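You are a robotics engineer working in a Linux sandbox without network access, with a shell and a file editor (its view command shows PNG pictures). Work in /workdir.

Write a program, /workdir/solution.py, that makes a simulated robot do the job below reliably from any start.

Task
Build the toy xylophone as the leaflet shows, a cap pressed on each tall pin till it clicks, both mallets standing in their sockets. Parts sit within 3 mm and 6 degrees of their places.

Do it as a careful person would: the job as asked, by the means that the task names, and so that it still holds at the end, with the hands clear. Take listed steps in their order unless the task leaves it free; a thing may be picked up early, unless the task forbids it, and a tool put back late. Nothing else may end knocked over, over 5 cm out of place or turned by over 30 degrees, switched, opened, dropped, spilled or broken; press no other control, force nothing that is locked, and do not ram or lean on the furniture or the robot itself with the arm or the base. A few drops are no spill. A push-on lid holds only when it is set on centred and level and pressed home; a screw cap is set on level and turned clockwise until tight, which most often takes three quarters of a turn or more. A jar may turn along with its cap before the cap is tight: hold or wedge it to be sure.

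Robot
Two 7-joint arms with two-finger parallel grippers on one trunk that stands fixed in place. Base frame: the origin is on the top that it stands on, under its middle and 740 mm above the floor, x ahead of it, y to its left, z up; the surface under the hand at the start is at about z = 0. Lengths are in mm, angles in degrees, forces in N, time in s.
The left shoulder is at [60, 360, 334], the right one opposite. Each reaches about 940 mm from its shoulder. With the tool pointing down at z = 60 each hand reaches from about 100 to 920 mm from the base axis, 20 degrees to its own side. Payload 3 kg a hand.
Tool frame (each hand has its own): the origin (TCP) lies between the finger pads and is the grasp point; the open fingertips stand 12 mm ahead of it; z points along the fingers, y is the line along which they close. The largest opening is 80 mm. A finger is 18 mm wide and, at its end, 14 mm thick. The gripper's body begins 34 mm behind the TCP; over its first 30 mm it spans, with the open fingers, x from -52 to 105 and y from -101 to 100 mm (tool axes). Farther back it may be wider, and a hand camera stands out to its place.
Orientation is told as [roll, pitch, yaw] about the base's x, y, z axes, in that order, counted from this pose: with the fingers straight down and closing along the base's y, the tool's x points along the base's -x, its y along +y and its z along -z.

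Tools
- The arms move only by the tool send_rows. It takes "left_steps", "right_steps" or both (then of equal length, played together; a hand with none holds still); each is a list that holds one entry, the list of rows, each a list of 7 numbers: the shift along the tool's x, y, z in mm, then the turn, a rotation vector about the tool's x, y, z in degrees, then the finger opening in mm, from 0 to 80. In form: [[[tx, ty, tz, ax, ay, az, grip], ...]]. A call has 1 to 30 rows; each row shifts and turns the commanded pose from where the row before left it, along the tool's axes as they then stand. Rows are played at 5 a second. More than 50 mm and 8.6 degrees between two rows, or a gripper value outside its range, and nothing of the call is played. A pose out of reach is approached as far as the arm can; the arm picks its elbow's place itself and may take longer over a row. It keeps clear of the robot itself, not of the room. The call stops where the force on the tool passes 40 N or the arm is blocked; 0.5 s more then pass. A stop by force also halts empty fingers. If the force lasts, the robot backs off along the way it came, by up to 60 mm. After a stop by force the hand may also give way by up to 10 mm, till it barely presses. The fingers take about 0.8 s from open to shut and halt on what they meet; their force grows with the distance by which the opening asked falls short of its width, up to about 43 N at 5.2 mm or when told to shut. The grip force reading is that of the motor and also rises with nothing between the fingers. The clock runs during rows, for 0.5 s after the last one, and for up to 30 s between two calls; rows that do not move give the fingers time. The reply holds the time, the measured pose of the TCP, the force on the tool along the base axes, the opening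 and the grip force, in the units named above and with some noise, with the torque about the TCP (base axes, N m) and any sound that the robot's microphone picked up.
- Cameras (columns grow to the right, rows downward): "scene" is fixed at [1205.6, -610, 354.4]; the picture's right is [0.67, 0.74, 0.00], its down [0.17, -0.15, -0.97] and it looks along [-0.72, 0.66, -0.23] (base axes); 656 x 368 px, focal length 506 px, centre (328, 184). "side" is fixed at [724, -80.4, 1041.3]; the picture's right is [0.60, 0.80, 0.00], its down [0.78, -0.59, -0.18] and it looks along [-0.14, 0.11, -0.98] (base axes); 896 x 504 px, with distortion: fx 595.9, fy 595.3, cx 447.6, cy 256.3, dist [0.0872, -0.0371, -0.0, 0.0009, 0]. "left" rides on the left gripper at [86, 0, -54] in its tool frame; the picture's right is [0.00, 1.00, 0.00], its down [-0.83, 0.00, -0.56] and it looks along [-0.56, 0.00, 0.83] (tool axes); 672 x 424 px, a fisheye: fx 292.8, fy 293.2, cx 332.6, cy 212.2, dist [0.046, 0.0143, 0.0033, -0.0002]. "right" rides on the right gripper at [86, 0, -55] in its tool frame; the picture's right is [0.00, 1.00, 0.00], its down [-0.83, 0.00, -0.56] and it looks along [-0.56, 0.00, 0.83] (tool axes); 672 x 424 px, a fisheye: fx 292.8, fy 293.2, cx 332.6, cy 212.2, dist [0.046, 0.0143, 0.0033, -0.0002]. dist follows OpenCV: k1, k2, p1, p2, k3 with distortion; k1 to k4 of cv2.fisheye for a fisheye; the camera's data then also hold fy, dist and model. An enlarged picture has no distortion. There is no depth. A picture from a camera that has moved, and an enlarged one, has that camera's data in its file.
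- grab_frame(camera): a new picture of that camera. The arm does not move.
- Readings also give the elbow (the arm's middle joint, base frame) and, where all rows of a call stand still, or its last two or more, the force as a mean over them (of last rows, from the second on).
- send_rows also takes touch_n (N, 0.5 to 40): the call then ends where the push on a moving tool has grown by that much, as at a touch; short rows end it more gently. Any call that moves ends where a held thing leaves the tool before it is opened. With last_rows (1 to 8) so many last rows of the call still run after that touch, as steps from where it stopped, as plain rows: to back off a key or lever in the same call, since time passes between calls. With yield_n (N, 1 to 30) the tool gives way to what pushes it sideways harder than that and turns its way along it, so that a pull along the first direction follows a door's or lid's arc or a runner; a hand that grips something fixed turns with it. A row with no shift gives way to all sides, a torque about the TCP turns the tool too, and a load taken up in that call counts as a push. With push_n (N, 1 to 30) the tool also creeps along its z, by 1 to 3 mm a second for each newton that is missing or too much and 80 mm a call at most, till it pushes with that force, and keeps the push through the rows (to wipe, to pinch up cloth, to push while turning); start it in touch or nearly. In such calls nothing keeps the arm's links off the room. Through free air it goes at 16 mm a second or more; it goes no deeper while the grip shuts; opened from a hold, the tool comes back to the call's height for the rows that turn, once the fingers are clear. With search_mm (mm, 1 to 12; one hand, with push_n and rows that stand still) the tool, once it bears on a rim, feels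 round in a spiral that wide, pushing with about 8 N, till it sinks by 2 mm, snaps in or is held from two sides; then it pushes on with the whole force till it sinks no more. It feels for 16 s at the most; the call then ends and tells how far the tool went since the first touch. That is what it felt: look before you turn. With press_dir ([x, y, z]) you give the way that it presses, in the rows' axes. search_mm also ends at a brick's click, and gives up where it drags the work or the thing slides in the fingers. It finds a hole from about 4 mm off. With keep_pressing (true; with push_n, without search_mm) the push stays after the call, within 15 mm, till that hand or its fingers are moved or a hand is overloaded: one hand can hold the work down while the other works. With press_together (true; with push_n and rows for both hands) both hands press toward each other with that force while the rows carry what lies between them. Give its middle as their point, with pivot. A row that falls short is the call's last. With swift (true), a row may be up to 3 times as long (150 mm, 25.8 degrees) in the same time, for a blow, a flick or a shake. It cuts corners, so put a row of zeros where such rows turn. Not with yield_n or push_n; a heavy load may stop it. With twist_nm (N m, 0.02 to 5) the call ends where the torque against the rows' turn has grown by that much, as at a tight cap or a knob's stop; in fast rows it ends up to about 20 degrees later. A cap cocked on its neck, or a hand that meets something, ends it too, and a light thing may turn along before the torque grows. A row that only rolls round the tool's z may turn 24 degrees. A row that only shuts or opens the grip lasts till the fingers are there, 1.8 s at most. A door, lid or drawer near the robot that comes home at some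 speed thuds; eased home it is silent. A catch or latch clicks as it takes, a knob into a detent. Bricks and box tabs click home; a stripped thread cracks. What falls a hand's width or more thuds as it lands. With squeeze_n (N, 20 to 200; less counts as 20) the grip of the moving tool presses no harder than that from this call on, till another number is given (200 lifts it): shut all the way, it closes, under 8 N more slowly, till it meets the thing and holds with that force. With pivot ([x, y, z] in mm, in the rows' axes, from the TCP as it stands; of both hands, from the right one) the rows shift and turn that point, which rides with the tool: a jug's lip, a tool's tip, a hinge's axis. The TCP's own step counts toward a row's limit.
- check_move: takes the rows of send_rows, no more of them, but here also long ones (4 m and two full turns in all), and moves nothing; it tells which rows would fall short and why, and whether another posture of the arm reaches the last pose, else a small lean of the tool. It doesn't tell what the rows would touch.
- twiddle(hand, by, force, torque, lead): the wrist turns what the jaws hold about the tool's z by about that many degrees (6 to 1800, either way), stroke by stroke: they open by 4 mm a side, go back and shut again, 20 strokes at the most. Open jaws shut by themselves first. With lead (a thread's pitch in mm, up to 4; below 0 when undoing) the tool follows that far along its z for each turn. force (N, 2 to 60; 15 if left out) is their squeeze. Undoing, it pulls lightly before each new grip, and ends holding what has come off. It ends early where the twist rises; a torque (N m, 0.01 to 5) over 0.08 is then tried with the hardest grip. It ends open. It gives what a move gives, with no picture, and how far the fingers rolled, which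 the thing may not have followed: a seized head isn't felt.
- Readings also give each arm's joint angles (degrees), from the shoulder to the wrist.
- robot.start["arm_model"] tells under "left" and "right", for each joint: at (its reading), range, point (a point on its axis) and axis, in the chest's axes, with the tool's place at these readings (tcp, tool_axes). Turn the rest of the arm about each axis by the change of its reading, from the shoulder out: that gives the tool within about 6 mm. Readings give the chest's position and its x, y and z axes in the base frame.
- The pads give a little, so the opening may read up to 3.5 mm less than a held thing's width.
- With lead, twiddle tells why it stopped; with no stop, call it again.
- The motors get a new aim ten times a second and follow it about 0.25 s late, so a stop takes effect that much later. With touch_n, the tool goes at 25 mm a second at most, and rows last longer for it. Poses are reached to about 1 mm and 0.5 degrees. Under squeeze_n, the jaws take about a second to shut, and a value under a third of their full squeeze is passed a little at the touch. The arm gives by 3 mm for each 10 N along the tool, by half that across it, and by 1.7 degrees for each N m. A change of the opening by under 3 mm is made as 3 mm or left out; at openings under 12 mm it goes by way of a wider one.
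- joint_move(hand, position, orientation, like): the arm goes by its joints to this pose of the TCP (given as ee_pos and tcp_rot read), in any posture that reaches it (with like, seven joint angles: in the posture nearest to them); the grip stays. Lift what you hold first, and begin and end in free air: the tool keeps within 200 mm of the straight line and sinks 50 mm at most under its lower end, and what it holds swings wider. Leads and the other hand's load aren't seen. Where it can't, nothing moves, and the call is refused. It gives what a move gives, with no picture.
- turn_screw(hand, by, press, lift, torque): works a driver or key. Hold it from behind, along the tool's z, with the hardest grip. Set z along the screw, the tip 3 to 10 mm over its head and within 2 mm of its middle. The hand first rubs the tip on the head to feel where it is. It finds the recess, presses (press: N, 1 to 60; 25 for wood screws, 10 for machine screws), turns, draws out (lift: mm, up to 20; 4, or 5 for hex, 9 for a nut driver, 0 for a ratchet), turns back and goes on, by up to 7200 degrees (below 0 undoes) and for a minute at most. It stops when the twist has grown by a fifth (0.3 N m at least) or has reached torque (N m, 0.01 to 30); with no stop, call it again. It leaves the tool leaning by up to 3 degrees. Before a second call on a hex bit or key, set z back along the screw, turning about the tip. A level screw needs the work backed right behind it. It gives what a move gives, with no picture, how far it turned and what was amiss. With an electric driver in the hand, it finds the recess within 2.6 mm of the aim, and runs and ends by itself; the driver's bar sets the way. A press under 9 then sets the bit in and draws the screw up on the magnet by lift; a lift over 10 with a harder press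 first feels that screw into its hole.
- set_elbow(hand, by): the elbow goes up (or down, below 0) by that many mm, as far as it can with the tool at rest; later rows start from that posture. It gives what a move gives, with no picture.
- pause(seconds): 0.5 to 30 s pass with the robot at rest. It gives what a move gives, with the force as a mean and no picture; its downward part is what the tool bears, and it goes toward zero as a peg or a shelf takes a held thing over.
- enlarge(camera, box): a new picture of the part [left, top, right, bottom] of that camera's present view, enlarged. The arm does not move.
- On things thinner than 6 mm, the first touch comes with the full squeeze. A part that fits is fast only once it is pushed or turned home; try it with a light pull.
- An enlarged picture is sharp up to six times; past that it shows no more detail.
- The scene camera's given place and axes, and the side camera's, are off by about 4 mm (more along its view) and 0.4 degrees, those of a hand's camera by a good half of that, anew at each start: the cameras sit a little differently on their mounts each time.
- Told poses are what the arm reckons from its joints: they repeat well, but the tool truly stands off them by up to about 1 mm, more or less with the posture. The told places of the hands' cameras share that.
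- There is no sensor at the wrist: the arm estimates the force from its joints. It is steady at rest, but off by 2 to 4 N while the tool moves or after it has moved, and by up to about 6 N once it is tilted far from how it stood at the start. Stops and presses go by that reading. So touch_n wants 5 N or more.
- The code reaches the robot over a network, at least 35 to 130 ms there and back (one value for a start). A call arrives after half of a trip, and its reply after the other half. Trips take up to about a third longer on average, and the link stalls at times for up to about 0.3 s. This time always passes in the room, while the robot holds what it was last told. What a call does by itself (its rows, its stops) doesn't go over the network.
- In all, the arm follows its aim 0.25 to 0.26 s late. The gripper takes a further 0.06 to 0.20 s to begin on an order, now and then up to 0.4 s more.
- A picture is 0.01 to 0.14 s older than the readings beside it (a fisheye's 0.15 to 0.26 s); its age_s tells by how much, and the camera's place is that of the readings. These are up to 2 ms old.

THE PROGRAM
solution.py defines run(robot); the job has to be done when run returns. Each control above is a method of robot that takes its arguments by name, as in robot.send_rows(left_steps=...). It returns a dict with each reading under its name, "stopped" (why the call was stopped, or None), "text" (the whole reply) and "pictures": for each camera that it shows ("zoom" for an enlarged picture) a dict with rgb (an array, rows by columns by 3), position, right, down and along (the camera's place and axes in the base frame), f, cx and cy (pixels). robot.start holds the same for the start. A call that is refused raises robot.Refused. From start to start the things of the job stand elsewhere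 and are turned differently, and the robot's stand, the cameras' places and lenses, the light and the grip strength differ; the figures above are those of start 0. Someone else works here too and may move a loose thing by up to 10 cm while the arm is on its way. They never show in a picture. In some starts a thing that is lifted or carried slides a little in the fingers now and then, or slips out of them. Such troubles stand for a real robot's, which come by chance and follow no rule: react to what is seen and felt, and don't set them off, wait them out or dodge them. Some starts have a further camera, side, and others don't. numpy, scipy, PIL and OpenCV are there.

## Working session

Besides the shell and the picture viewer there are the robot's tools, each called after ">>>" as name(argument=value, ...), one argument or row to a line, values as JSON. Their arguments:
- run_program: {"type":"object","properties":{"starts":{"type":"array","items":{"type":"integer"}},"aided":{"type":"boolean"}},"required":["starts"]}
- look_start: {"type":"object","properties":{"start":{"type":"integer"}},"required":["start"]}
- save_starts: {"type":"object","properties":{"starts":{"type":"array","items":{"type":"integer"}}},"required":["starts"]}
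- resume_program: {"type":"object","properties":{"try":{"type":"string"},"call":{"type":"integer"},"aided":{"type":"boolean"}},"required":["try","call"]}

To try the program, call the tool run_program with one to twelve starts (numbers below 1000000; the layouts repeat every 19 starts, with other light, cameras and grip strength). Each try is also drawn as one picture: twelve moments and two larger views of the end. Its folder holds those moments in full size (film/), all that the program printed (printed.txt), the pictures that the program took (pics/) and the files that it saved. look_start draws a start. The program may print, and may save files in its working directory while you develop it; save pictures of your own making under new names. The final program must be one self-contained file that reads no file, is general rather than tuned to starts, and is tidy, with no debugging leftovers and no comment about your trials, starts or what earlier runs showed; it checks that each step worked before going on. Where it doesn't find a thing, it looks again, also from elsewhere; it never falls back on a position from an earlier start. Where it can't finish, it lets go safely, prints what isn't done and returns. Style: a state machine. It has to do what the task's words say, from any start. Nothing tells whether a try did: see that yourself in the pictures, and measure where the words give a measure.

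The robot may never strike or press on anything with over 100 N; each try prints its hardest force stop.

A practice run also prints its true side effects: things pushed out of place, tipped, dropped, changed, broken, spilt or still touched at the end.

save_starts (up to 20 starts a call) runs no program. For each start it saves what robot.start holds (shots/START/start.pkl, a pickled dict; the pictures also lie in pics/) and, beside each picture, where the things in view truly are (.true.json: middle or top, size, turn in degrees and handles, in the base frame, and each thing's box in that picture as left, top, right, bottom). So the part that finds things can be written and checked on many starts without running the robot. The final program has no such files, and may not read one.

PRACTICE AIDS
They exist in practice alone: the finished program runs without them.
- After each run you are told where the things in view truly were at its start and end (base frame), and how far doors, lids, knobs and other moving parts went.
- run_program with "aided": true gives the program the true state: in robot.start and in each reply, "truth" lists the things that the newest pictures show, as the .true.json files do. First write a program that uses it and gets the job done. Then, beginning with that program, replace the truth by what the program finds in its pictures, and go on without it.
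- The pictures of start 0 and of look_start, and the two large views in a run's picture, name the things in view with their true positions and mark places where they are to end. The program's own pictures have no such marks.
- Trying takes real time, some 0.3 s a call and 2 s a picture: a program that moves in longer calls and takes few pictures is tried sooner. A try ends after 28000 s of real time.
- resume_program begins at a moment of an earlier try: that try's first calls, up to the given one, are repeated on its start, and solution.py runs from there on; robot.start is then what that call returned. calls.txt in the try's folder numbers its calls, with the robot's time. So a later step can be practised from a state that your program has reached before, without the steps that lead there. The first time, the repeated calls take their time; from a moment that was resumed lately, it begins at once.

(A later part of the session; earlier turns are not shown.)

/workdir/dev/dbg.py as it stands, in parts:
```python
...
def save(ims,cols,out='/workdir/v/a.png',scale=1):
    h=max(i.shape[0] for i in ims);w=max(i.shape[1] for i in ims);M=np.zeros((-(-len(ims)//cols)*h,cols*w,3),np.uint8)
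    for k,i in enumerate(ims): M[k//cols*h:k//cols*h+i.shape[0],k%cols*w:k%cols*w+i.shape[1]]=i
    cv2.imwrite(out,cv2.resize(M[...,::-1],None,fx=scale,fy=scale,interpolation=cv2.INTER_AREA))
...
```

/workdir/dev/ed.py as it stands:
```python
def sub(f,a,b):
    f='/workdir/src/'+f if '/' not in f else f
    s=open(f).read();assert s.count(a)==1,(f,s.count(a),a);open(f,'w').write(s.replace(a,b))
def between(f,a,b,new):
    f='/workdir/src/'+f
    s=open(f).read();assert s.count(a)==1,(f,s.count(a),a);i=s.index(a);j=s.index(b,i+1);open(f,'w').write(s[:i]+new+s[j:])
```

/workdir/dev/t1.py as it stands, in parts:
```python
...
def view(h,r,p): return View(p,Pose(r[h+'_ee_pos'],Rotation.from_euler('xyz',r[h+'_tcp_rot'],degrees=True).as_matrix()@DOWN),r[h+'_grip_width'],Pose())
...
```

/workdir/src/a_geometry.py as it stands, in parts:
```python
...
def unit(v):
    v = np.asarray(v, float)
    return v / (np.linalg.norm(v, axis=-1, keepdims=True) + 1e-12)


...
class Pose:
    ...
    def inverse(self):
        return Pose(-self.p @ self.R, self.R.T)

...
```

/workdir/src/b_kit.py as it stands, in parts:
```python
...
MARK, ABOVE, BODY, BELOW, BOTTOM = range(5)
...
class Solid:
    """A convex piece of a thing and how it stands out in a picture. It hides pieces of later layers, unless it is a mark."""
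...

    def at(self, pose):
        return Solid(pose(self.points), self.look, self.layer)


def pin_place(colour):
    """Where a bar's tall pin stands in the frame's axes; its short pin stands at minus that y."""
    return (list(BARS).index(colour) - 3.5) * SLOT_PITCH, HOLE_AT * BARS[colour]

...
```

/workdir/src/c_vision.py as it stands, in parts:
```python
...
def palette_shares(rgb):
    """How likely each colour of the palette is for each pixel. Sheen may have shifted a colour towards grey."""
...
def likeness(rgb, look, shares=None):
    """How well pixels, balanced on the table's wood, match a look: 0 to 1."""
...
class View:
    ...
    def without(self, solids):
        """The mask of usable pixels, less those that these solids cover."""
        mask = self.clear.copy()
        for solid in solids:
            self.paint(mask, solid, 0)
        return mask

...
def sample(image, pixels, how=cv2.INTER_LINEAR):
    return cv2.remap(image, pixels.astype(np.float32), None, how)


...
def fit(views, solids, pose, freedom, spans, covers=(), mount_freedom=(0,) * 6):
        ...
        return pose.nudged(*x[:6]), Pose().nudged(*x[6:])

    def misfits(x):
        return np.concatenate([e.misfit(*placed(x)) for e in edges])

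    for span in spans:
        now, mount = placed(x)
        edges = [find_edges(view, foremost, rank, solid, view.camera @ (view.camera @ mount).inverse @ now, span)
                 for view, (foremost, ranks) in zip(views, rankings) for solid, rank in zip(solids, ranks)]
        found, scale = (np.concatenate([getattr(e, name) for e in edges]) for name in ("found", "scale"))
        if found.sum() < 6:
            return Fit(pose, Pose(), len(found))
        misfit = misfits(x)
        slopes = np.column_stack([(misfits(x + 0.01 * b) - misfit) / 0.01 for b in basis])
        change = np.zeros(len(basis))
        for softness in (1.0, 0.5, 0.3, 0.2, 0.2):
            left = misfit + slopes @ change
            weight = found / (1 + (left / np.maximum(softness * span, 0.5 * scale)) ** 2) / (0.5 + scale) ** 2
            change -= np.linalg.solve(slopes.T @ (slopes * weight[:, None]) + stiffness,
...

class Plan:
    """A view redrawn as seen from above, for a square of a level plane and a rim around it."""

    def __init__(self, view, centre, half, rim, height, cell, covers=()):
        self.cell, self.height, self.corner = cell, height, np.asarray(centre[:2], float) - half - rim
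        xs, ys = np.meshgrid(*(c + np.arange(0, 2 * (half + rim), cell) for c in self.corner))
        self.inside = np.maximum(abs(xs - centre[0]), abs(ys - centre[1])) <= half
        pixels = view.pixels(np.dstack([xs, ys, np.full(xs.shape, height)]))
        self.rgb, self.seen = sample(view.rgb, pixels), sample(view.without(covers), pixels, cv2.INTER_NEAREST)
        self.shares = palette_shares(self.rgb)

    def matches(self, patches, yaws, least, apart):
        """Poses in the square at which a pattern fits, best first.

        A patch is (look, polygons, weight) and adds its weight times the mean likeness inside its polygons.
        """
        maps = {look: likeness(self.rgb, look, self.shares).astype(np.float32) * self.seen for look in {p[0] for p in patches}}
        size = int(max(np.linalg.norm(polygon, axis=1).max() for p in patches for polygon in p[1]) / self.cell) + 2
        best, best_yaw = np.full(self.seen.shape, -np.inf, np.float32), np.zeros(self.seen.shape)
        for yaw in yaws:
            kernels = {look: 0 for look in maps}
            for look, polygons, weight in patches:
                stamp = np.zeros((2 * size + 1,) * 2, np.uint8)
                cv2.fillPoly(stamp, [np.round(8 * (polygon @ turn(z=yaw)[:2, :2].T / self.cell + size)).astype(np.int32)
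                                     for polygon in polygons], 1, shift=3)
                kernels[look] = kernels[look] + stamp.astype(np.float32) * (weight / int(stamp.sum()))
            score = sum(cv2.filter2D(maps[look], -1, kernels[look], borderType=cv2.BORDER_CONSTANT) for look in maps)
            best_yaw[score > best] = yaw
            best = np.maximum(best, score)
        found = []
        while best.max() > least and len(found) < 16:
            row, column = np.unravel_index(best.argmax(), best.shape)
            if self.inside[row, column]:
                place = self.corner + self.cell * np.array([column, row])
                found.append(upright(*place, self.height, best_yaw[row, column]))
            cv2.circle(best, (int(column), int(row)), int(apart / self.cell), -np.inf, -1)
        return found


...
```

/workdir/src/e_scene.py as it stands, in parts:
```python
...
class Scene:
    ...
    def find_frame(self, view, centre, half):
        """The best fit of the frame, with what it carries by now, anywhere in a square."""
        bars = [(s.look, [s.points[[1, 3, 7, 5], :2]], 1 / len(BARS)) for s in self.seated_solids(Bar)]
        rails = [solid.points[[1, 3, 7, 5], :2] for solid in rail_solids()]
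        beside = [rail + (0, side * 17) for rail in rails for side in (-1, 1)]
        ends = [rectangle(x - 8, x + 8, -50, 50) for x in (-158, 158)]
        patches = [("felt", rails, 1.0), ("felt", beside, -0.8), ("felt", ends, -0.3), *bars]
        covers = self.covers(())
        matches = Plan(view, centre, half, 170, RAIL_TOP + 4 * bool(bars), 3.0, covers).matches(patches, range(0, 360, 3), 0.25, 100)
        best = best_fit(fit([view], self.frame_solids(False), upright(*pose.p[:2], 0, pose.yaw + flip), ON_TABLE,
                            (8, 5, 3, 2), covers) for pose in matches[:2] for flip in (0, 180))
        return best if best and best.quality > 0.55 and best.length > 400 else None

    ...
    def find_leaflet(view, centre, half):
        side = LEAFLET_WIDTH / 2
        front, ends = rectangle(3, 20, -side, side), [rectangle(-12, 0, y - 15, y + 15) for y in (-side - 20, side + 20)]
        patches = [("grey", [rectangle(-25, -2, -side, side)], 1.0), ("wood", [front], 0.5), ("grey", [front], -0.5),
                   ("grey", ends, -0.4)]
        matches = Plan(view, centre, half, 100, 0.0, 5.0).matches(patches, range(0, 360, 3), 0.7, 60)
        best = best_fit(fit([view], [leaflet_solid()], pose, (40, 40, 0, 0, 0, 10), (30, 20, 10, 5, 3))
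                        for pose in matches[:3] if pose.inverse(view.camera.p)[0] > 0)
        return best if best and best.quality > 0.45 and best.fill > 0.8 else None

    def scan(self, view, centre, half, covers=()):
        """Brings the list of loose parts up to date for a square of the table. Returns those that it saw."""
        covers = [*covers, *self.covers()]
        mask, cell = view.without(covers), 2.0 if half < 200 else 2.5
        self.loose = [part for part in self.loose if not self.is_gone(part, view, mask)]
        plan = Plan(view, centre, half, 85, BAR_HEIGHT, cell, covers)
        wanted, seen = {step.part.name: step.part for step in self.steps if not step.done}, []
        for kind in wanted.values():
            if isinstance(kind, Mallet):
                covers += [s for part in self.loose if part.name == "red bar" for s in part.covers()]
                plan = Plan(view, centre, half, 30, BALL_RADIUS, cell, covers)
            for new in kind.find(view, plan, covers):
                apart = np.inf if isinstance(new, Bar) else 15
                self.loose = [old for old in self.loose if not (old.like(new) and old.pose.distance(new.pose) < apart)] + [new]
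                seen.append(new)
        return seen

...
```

View /workdir/v/a.png

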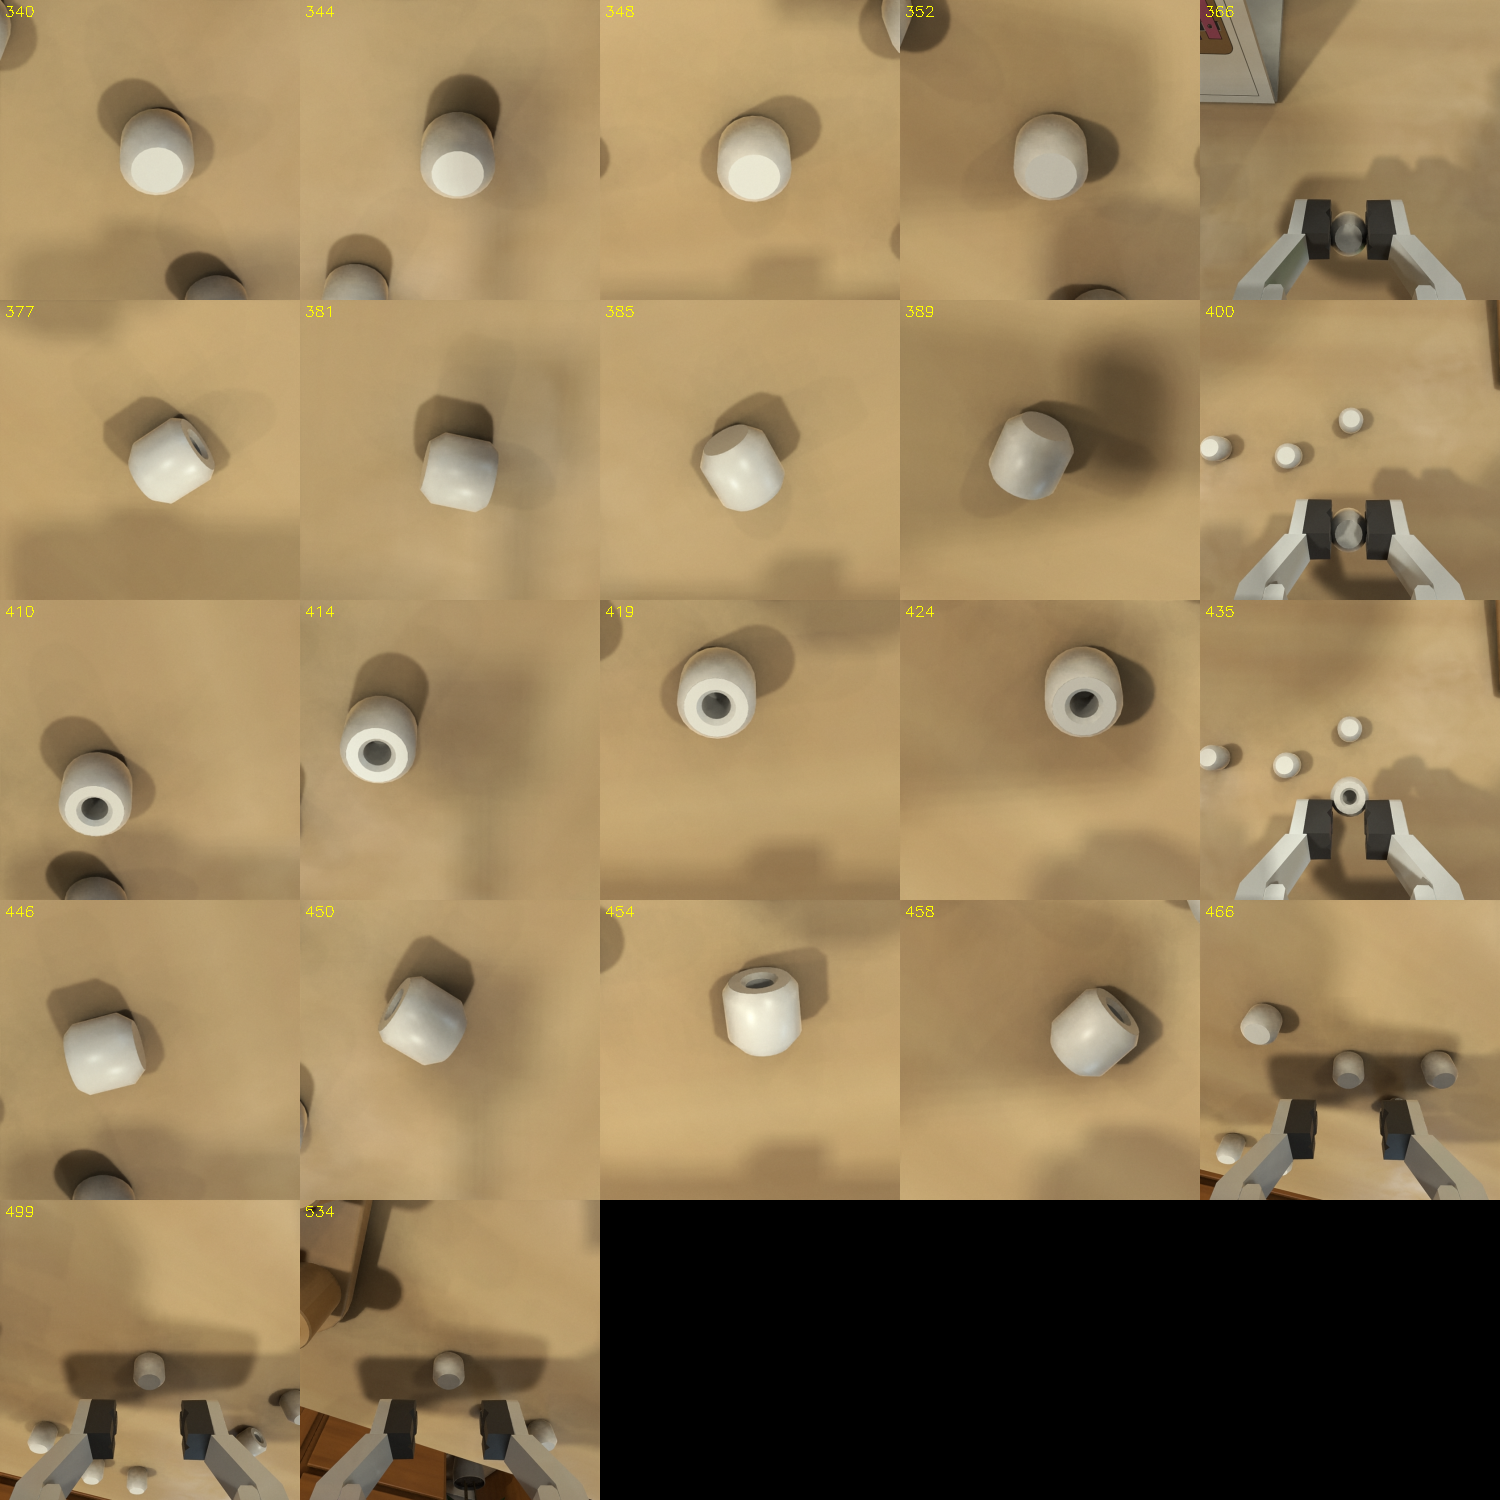

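```bash
cd /workdir/dev; python3 - <<'E'
from dbg import *
ims=[]
for n in (482,489,517,523,555,561):
    im=cv2.imread(f'/workdir/runs/025_start55/pics/{n}_left.png')[...,::-1].copy();cv2.putText(im,str(n),(4,16),0,.5,(255,255,0),1);ims.append(im)
save(ims,2)
E
sed -n 20,112p ../runs/025_start55/trace.txt | cut -c1-220
```

```text
  #21 send l 11  -> [401.9, 81.8, 102.6] [-0.2, 42.0, -0.2] w 28.3 F [0.0, 1.8, 1.5] q [35, 25, -4, 122, 23, 73, 16]  
  #22 send l 7  -> [400.8, 82.7, 34.2] [-0.2, 42.0, -0.1] w 28.3 F [0.1, -0.7, 3.8] q [35, 34, -3, 120, 24, 66, 13]  
  #23 send l 2  -> [401.0, 82.4, 32.9] [0.3, 42.3, 0.2] w 28.3 F [0.0, -0.3, 4.0] q [35, 34, -3, 120, 24, 67, 14]  
  #24 send l 2  -> [401.4, 81.8, 30.7] [0.4, 41.6, 0.3] w 28.3 F [-0.3, 0.1, 2.4] q [35, 34, -3, 120, 24, 66, 14]  
  #25 send l 2  -> [401.5, 81.9, 30.6] [-0.2, 42.0, -0.1] w 28.3 F [-0.1, -0.3, 2.0] q [35, 34, -3, 120, 24, 66, 13]  
  #26 send l 2  -> [401.5, 81.9, 30.7] [-0.2, 42.0, -0.1] w 28.3 F [-0.2, -0.3, 2.1] q [35, 34, -3, 120, 24, 66, 13]  
  #27 send l 2  -> [400.8, 82.4, 31.6] [-0.2, 42.0, -0.1] w 28.3 F [-0.2, -0.5, 1.2] q [35, 34, -3, 120, 24, 66, 13]  
  #28 send l 5 {'touch_n': 7} -> [400.6, 81.3, 17.0] [0.3, 42.4, 0.2] w 28.3 F [-0.6, 1.3, 3.2] q [34, 36, -3, 119, 25, 65, 13]  
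  #29 send l 2  -> [400.6, 81.3, 17.0] [0.3, 42.4, 0.2] w 14.9 F [-0.6, 1.3, 3.6] q [34, 36, -3, 119, 25, 65, 13]  
closed True
  #30 send l 3  -> [400.7, 81.0, 31.7] [0.3, 42.4, 0.2] w 14.9 F [-0.8, 0.5, 0.1] q [34, 34, -3, 119, 24, 67, 14]  
  #31 send l 2  -> [400.6, 81.3, 66.9] [0.3, 42.4, 0.3] w 14.9 F [-1.5, -0.3, 0.2] q [34, 29, -3, 121, 23, 70, 15]  
  #32 enlarge left
  #33 send l 10  -> [391.8, 81.2, 66.1] [0.0, -25.1, -0.4] w 14.9 F [0.0, 0.7, -0.2] q [99, 28, -51, 158, -8, -12, 62]  
  #34 send l 4  -> [392.7, 81.7, 24.5] [0.1, -25.1, 0.2] w 14.9 F [-0.4, 0.8, 2.0] q [91, 36, -42, 155, -7, -17, 65]  
  #35 send l 3 {'touch_n': 6} -> [392.0, 81.0, 16.4] [0.1, -25.1, -0.3] w 14.9 F [-1.0, -0.2, 0.4] q [90, 38, -41, 154, -7, -18, 66]  
  #36 send l 2  -> [392.0, 81.1, 16.1] [0.1, -25.1, -0.3] w 29.8 F [-0.6, -0.2, 0.5] q [90, 38, -41, 154, -7, -18, 66]  
  #37 send l 3  -> [391.8, 81.0, 30.9] [0.1, -25.1, -0.4] w 29.8 F [-0.8, -0.4, -1.6] q [92, 35, -43, 155, -7, -17, 64]  
  #38 send l 3  -> [392.1, 81.9, 96.3] [0.1, -25.1, -0.3] w 29.8 F [-1.3, 0.7, 0.1] q [109, 24, -61, 159, -4, -7, 58]  
  #40 send l 21  -> [399.4, 82.1, 109.9] [0.0, -0.2, -129.4] w 79.8 F [0.3, -0.3, 0.4] q [48, 8, -8, 149, 3, 23, -92]  
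  #41 grab_frame left
  #42 enlarge left
DATA side 179 [399.2, 82.0, 8.0]
  #44 send l 8  -> [399.3, 81.7, 109.8] [0.1, -0.2, -79.0] w 79.8 F [-0.5, 0.6, 1.9] q [52, 8, -12, 149, 4, 23, -43]  
  #45 grab_frame left
  #46 enlarge left
DATA side 179 [399.2, 82.0, 8.0]
  #48 send l 8  -> [399.5, 81.8, 109.8] [0.0, 0.1, -29.3] w 79.8 F [-0.5, 1.1, 0.6] q [62, 8, -21, 149, 7, 24, 5]  
  #49 grab_frame left
  #50 enlarge left
DATA side 179 [399.2, 82.0, 8.0]
  #52 send l 8  -> [399.0, 82.4, 109.8] [0.0, 0.0, 20.7] w 79.8 F [-0.1, -0.4, 0.9] q [66, 8, -26, 149, 9, 24, 54]  
  #53 grab_frame left
  #54 enlarge left
DATA side 179 [399.2, 82.0, 8.0]
  #56 send l 9  -> [606.5, 167.6, 102.1] [0.2, 41.9, -0.3] w 27.7 F [-2.2, -0.1, 0.8] q [30, 50, -20, 79, 22, 96, 5]  
  #57 send l 7  -> [605.7, 167.0, 35.7] [0.2, 41.9, 0.2] w 27.7 F [0.1, 0.5, 3.0] q [30, 57, -19, 77, 24, 91, 4]  
  #58 send l 2  -> [606.3, 167.6, 32.2] [-0.3, 42.2, -0.1] w 27.7 F [-0.8, 0.5, 3.0] q [29, 58, -19, 76, 25, 91, 4]  
  #59 send l 2  -> [606.0, 167.8, 30.7] [-0.3, 42.2, -0.1] w 27.7 F [-0.7, 0.5, 2.7] q [29, 58, -19, 76, 25, 91, 4]  
  #60 send l 5 {'touch_n': 7} -> [606.6, 167.5, 17.3] [0.2, 41.9, 0.2] w 27.7 F [-1.3, -0.3, 3.4] q [29, 59, -19, 76, 25, 90, 4]  
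  #61 send l 2  -> [606.6, 167.5, 17.3] [0.2, 41.9, 0.2] w 14.5 F [-1.3, -0.3, 3.5] q [29, 59, -19, 76, 25, 90, 4]  
closed True
  #62 send l 3  -> [606.1, 167.6, 32.5] [0.3, 41.9, 0.2] w 14.3 F [-1.0, 1.0, -0.6] q [29, 58, -19, 77, 24, 91, 4]  
  #63 send l 2  -> [607.0, 167.7, 67.6] [0.2, 41.8, 0.2] w 14.3 F [-0.9, 2.0, 0.4] q [30, 54, -19, 78, 23, 93, 4]  
  #64 enlarge left
  #65 send l 10  -> [596.4, 167.8, 65.2] [0.2, -25.0, -0.3] w 14.3 F [-1.5, 0.4, -1.1] q [45, 32, -18, 133, 32, -7, 0]  
  #66 send l 4  -> [596.9, 167.0, 24.9] [-0.1, -25.2, 0.3] w 14.3 F [-0.9, 0.9, 2.1] q [39, 38, -11, 131, 31, -12, 0]  
  #67 send l 4 {'touch_n': 6} -> [598.1, 167.3, 16.6] [0.2, -24.8, -0.4] w 14.3 F [-0.5, 0.3, 2.5] q [38, 40, -11, 130, 30, -12, 0]  
  #68 send l 2  -> [598.1, 167.3, 16.5] [0.2, -24.8, -0.4] w 30.2 F [-0.5, 0.3, 2.5] q [38, 40, -11, 130, 30, -12, 0]  
  #69 send l 3  -> [598.1, 167.3, 31.5] [0.2, -24.8, -0.4] w 30.2 F [-0.5, 0.9, -0.7] q [40, 37, -12, 131, 31, -10, 0]  
  #70 send l 3  -> [597.3, 168.3, 96.5] [0.2, -24.8, -0.3] w 30.2 F [-1.1, 0.6, -0.5] q [52, 28, -25, 135, 31, -3, 0]  
  #72 send l 18  -> [604.8, 167.2, 110.3] [0.1, 0.0, -109.5] w 79.8 F [-1.7, 1.8, -0.3] q [24, 24, -4, 122, 3, 34, -92]  
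  #73 grab_frame left
  #74 enlarge left
DATA side 179 [604.2, 167.7, 8.0]
  #76 send l 8  -> [604.0, 168.1, 110.2] [-0.2, 0.1, -59.4] w 79.8 F [-0.5, 0.8, -0.2] q [33, 25, -14, 121, 10, 35, -47]  
  #77 grab_frame left
  #78 enlarge left
DATA side 179 [604.2, 167.7, 8.0]
  #80 send l 8  -> [603.6, 167.3, 109.7] [-0.1, -0.2, -9.5] w 79.8 F [0.6, 0.9, 0.9] q [43, 26, -23, 121, 18, 35, -2]  
  #81 set_ l 0 {'hand': 'left', 'by': 150} -> [603.7, 167.5, 109.8] [-0.1, -0.2, -9.5] w 79.8 F [-0.4, 0.4, 1.4] q [22, 24, -3, 122, 2, 34, 8]  
  #82 grab_frame left
  #83 enlarge left
DATA side 179 [604.2, 167.7, 8.0]
  #85 send l 8  -> [604.5, 168.1, 109.8] [0.1, 0.1, 40.7] w 79.8 F [-0.1, 1.0, 2.2] q [31, 25, -12, 121, 9, 35, 54]  
  #86 grab_frame left
  #87 enlarge left
DATA side 179 [604.2, 167.7, 8.0]
  #88 grab_frame left
    fit run [601.7, 168.2, 8.0] y0.0 t90.0 d [0.0, 0.51, 2.48] [0.0, 0.0, 0.0] n37 s0.16 f0.27 b0.22
  #90 send l 12  -> [601.8, 167.9, 102.0] [0.0, 41.9, -0.1] w 27.7 F [0.7, 2.8, 1.1] q [16, 47, 0, 81, 10, 92, 12]  
  #91 send l 7  -> [601.7, 168.3, 35.0] [0.0, 41.9, 0.0] w 27.7 F [-1.2, 1.0, 1.4] q [16, 54, 0, 79, 10, 87, 12]  
  #92 send l 2  -> [601.8, 168.2, 32.7] [0.0, 41.9, 0.0] w 27.7 F [-1.1, 1.2, 1.6] q [16, 55, 0, 79, 10, 87, 11]  
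  #93 send l 2  -> [601.9, 168.4, 30.7] [0.0, 41.9, 0.0] w 27.7 F [-1.5, 1.7, 2.0] q [16, 55, 0, 79, 10, 87, 11]  
  #94 send l 5 {'touch_n': 7} -> [602.1, 168.5, 16.9] [0.0, 42.3, -0.1] w 27.7 F [-0.9, 1.0, 2.3] q [16, 57, 0, 78, 10, 87, 11]  
  #95 send l 2  -> [602.1, 168.4, 16.9] [0.0, 42.3, -0.1] w 14.1 F [-0.8, 1.0, 2.6] q [16, 57, 0, 78, 10, 87, 11]  
closed True
  #96 send l 3  -> [601.8, 168.6, 31.3] [0.0, 42.3, -0.1] w 13.9 F [-0.5, 1.3, 0.1] q [16, 55, 0, 78, 10, 88, 11]  
  #97 send l 2  -> [601.5, 168.6, 67.4] [0.0, 42.3, -0.1] w 13.9 F [-0.8, 1.2, -1.5] q [16, 51, 0, 80, 10, 90, 12]  
  #98 enlarge left
  #99 send l 10  -> [593.1, 168.5, 65.5] [0.0, -25.0, 0.1] w 13.9 F [0.2, 1.0, 0.8] q [44, 31, -23, 136, -3, -8, 30]  
  #100 send l 4  -> [593.9, 168.2, 25.3] [0.0, -24.9, 0.1] w 13.9 F [-0.3, -0.9, 2.0] q [42, 38, -20, 133, -3, -12, 31]  
  #101 send l 4 {'touch_n': 6} -> [593.8, 168.1, 25.2] [0.0, -24.9, 0.1] w 13.9 F [-1.1, -0.1, 2.1] q [42, 38, -20, 133, -3, -12, 31] stopped in row 3 (left hand): the force on the tool changed by as much as was asked; t
  #102 send l 2  -> [593.8, 168.2, 25.1] [0.0, -24.9, 0.1] w 29.8 F [-0.3, -0.3, 0.8] q [42, 38, -20, 133, -3, -12, 31]  
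  #103 send l 3  -> [594.3, 168.4, 39.7] [0.0, -24.9, 0.1] w 29.8 F [-2.0, -1.0, -2.0] q [42, 36, -21, 134, -3, -10, 30]  
  #104 send l 3  -> [594.0, 168.4, 105.5] [0.0, -24.9, 0.1] w 29.8 F [0.5, -0.6, -1.3] q [48, 25, -26, 138, -3, -3, 29]  
  #106 send l 18  -> [602.1, 168.8, 110.3] [0.0, -0.1, -109.8] w 79.8 F [-0.7, 0.4, 0.6] q [1, 25, 18, 122, -13, 35, -82]  
  #107 grab_frame left
  #108 enlarge left
DATA over [601.7, 168.2, 8.0]
  #110 send l 8  -> [601.8, 167.1, 109.7] [0.2, -0.1, -59.4] w 79.8 F [0.1, -1.7, 0.2] q [11, 24, 9, 122, -7, 34, -35]  
  #111 grab_frame left
  #112 enlarge left
```

View /workdir/v/a.png

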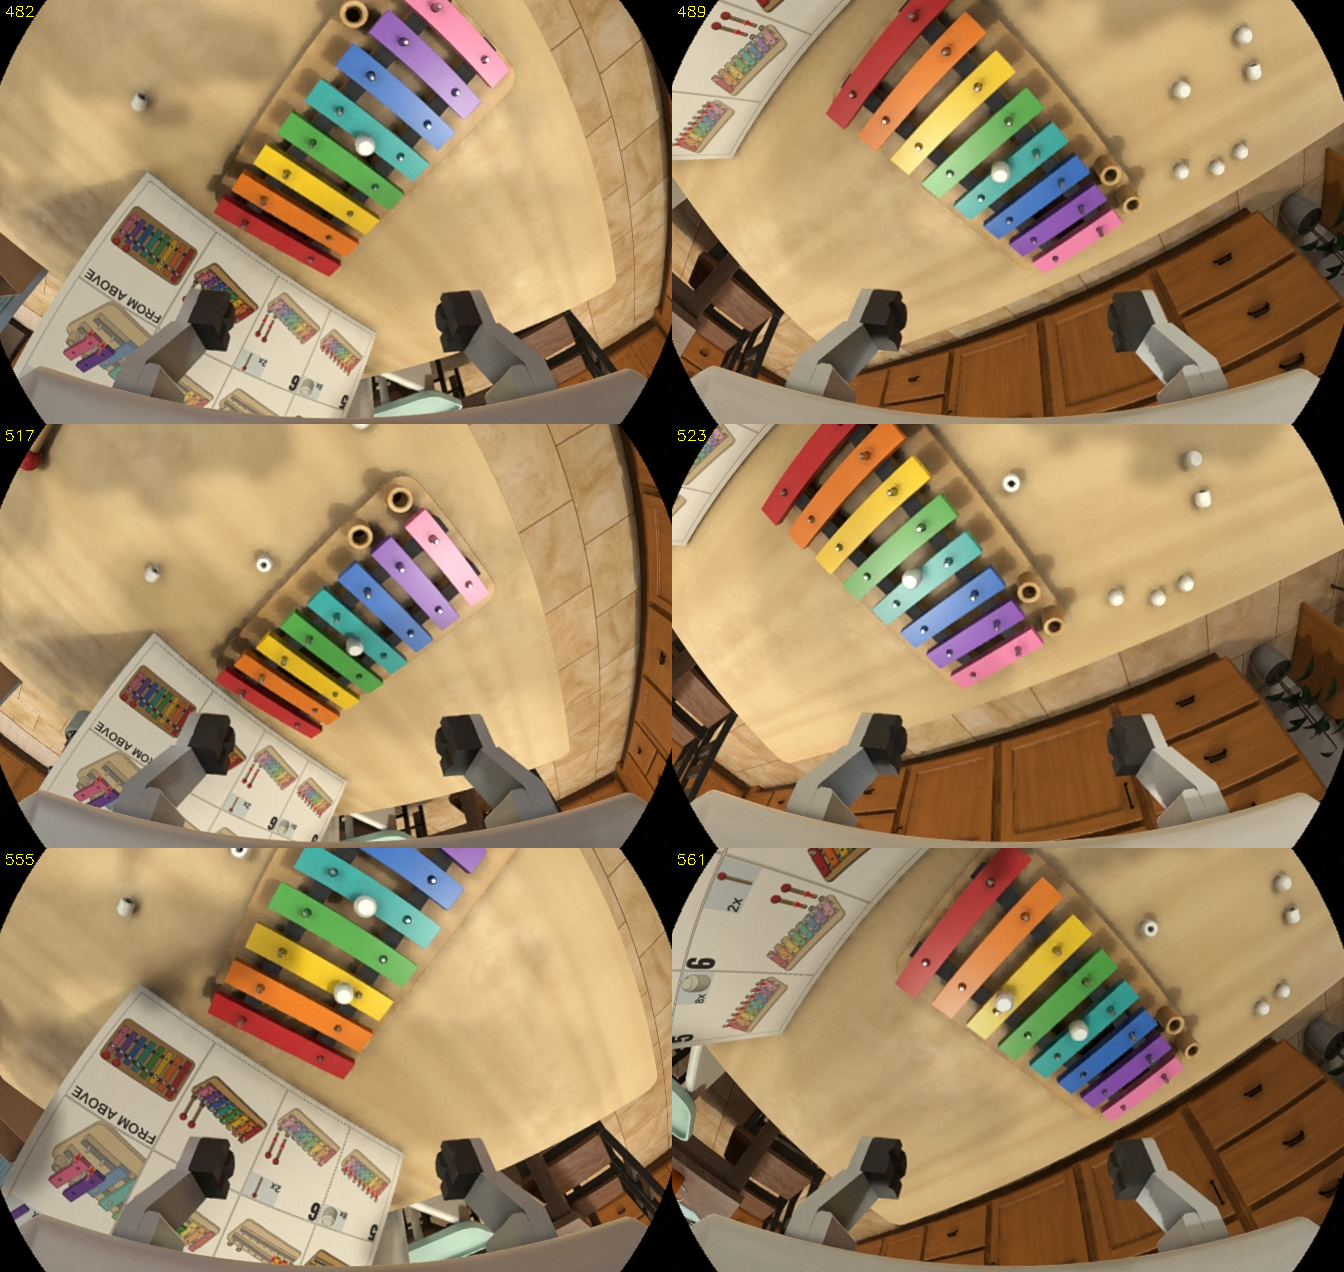

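```bash
cd /workdir/dev; cat ed.py; cat > e.py <<'E'
from ed import *
# ---- kit
sub('b_kit.py','''    def at(self, pose):
        return Solid(pose(self.points), self.look, self.layer)
''','''    def at(self, pose):
        return Solid(pose(self.points), self.look, self.layer)

    def faces(self, eye):
        """A mark lies on a thing's top or bottom and shows from that side only."""
        return self.layer != MARK or np.sign(self.points[0, 2]) * unit(eye - self.points[0])[2] > 0.15
''')
# ---- vision
sub('c_vision.py','''                 for view, (foremost, ranks) in zip(views, rankings) for solid, rank in zip(solids, ranks)]
''','''                 for view, (foremost, ranks) in zip(views, rankings) for solid, rank in zip(solids, ranks)
                 if solid.faces(pose.inverse(view.camera.p))]
''')
between('c_vision.py','class Plan:','    def matches(','''class Plan:
    """Views redrawn as seen from above, for a square of a level plane and a rim around it."""

    def __init__(self, views, centre, half, rim, height, cell, covers=()):
        self.cell, self.height, self.corner = cell, height, np.asarray(centre[:2], float) - half - rim
        xs, ys = np.meshgrid(*(c + np.arange(0, 2 * (half + rim), cell) for c in self.corner))
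        self.inside = np.maximum(abs(xs - centre[0]), abs(ys - centre[1])) <= half
        pixels = [view.pixels(np.dstack([xs, ys, np.full(xs.shape, height)])) for view in views]
        self.rgb = np.array([sample(view.rgb, p) for view, p in zip(views, pixels)])
        seen = np.array([sample(view.without(covers), p, cv2.INTER_NEAREST) for view, p in zip(views, pixels)], np.float32)
        self.weights, self.shares = seen / np.maximum(seen.sum(0), min(2, len(views))), palette_shares(self.rgb)

''')
sub('c_vision.py','''        maps = {look: likeness(self.rgb, look, self.shares).astype(np.float32) * self.seen for look in {p[0] for p in patches}}
''','''        maps = {look: (likeness(self.rgb, look, self.shares) * self.weights).sum(0, np.float32) for look in {p[0] for p in patches}}
''')
sub('c_vision.py','np.full(self.seen.shape, -np.inf, np.float32), np.zeros(self.seen.shape)','np.full(self.inside.shape, -np.inf, np.float32), np.zeros(self.inside.shape)')
sub('e_scene.py','Plan(view, centre, half, 170','Plan([view], centre, half, 170')
sub('e_scene.py','Plan(view, centre, half, 100','Plan([view], centre, half, 100')
sub('e_scene.py','Plan(view, centre, half, 85','Plan([view], centre, half, 85')
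sub('e_scene.py','Plan(view, centre, half, 30','Plan([view], centre, half, 30')
E
python3 e.py; grep -n "^def \|^class " dbg.py data.py | head -30; cat capstat.py | head -30
```

```text
def sub(f,a,b):
    f='/workdir/src/'+f if '/' not in f else f
    s=open(f).read();assert s.count(a)==1,(f,s.count(a),a);open(f,'w').write(s.replace(a,b))
def between(f,a,b,new):
    f='/workdir/src/'+f
    s=open(f).read();assert s.count(a)==1,(f,s.count(a),a);i=s.index(a);j=s.index(b,i+1);open(f,'w').write(s[:i]+new+s[j:])
dbg.py:4:def loadview(f,opening=26,mount=Pose()):
dbg.py:8:def canvas(v,z=2): return cv2.resize(np.clip(v.rgb,0,255).astype(np.uint8),None,fx=z,fy=z,interpolation=cv2.INTER_CUBIC)
dbg.py:9:def draw(im,v,solids,pose,covers=(),z=2,span=1):
dbg.py:17:def save(ims,cols,out='/workdir/v/a.png',scale=1):
dbg.py:22:def records(run):
dbg.py:41:def view_of(r):
dbg.py:44:def scene_at(r,frame,plus=0):
dbg.py:49:def frame_of(r):
data.py:2:def layout(s):
data.py:8:def survey(s): return pickle.load(open(f'/workdir/runs/009_start{s}/log.pkl','rb'))
import sys,re,glob,ast,numpy as np
kind=sys.argv[2] if len(sys.argv)>2 else 'seat_cap'
for f in sorted(glob.glob(f'/workdir/runs/{sys.argv[1]}*/trace.txt')):
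    st=None;out=[];g=None
    for l in open(f):
        if l.startswith('STATE'): st=l.split()[1];continue
        if st!=kind: continue
        m=re.search(r'fit measure_grip (\[.*?\])',l)
        if m and g is None: g=ast.literal_eval(m.group(1))[2]-z
        m=re.search(r'-> (\[.*?\])',l)
        if m:
            z=ast.literal_eval(m.group(1))[2]
            if 'touch_n' in l: out.append('%.1f%s'%(z+(g or 0),'*' if 'stopped' in l else ''));gg=g;g=None
            elif 'push_n' in l: out[-1]+='>%s%.1f%s'%('S' if 'search' in l else '',z+(gg or 0),'!' if 'snap' in l else '')
    print(f.split('/')[-2],' '.join(out))
```

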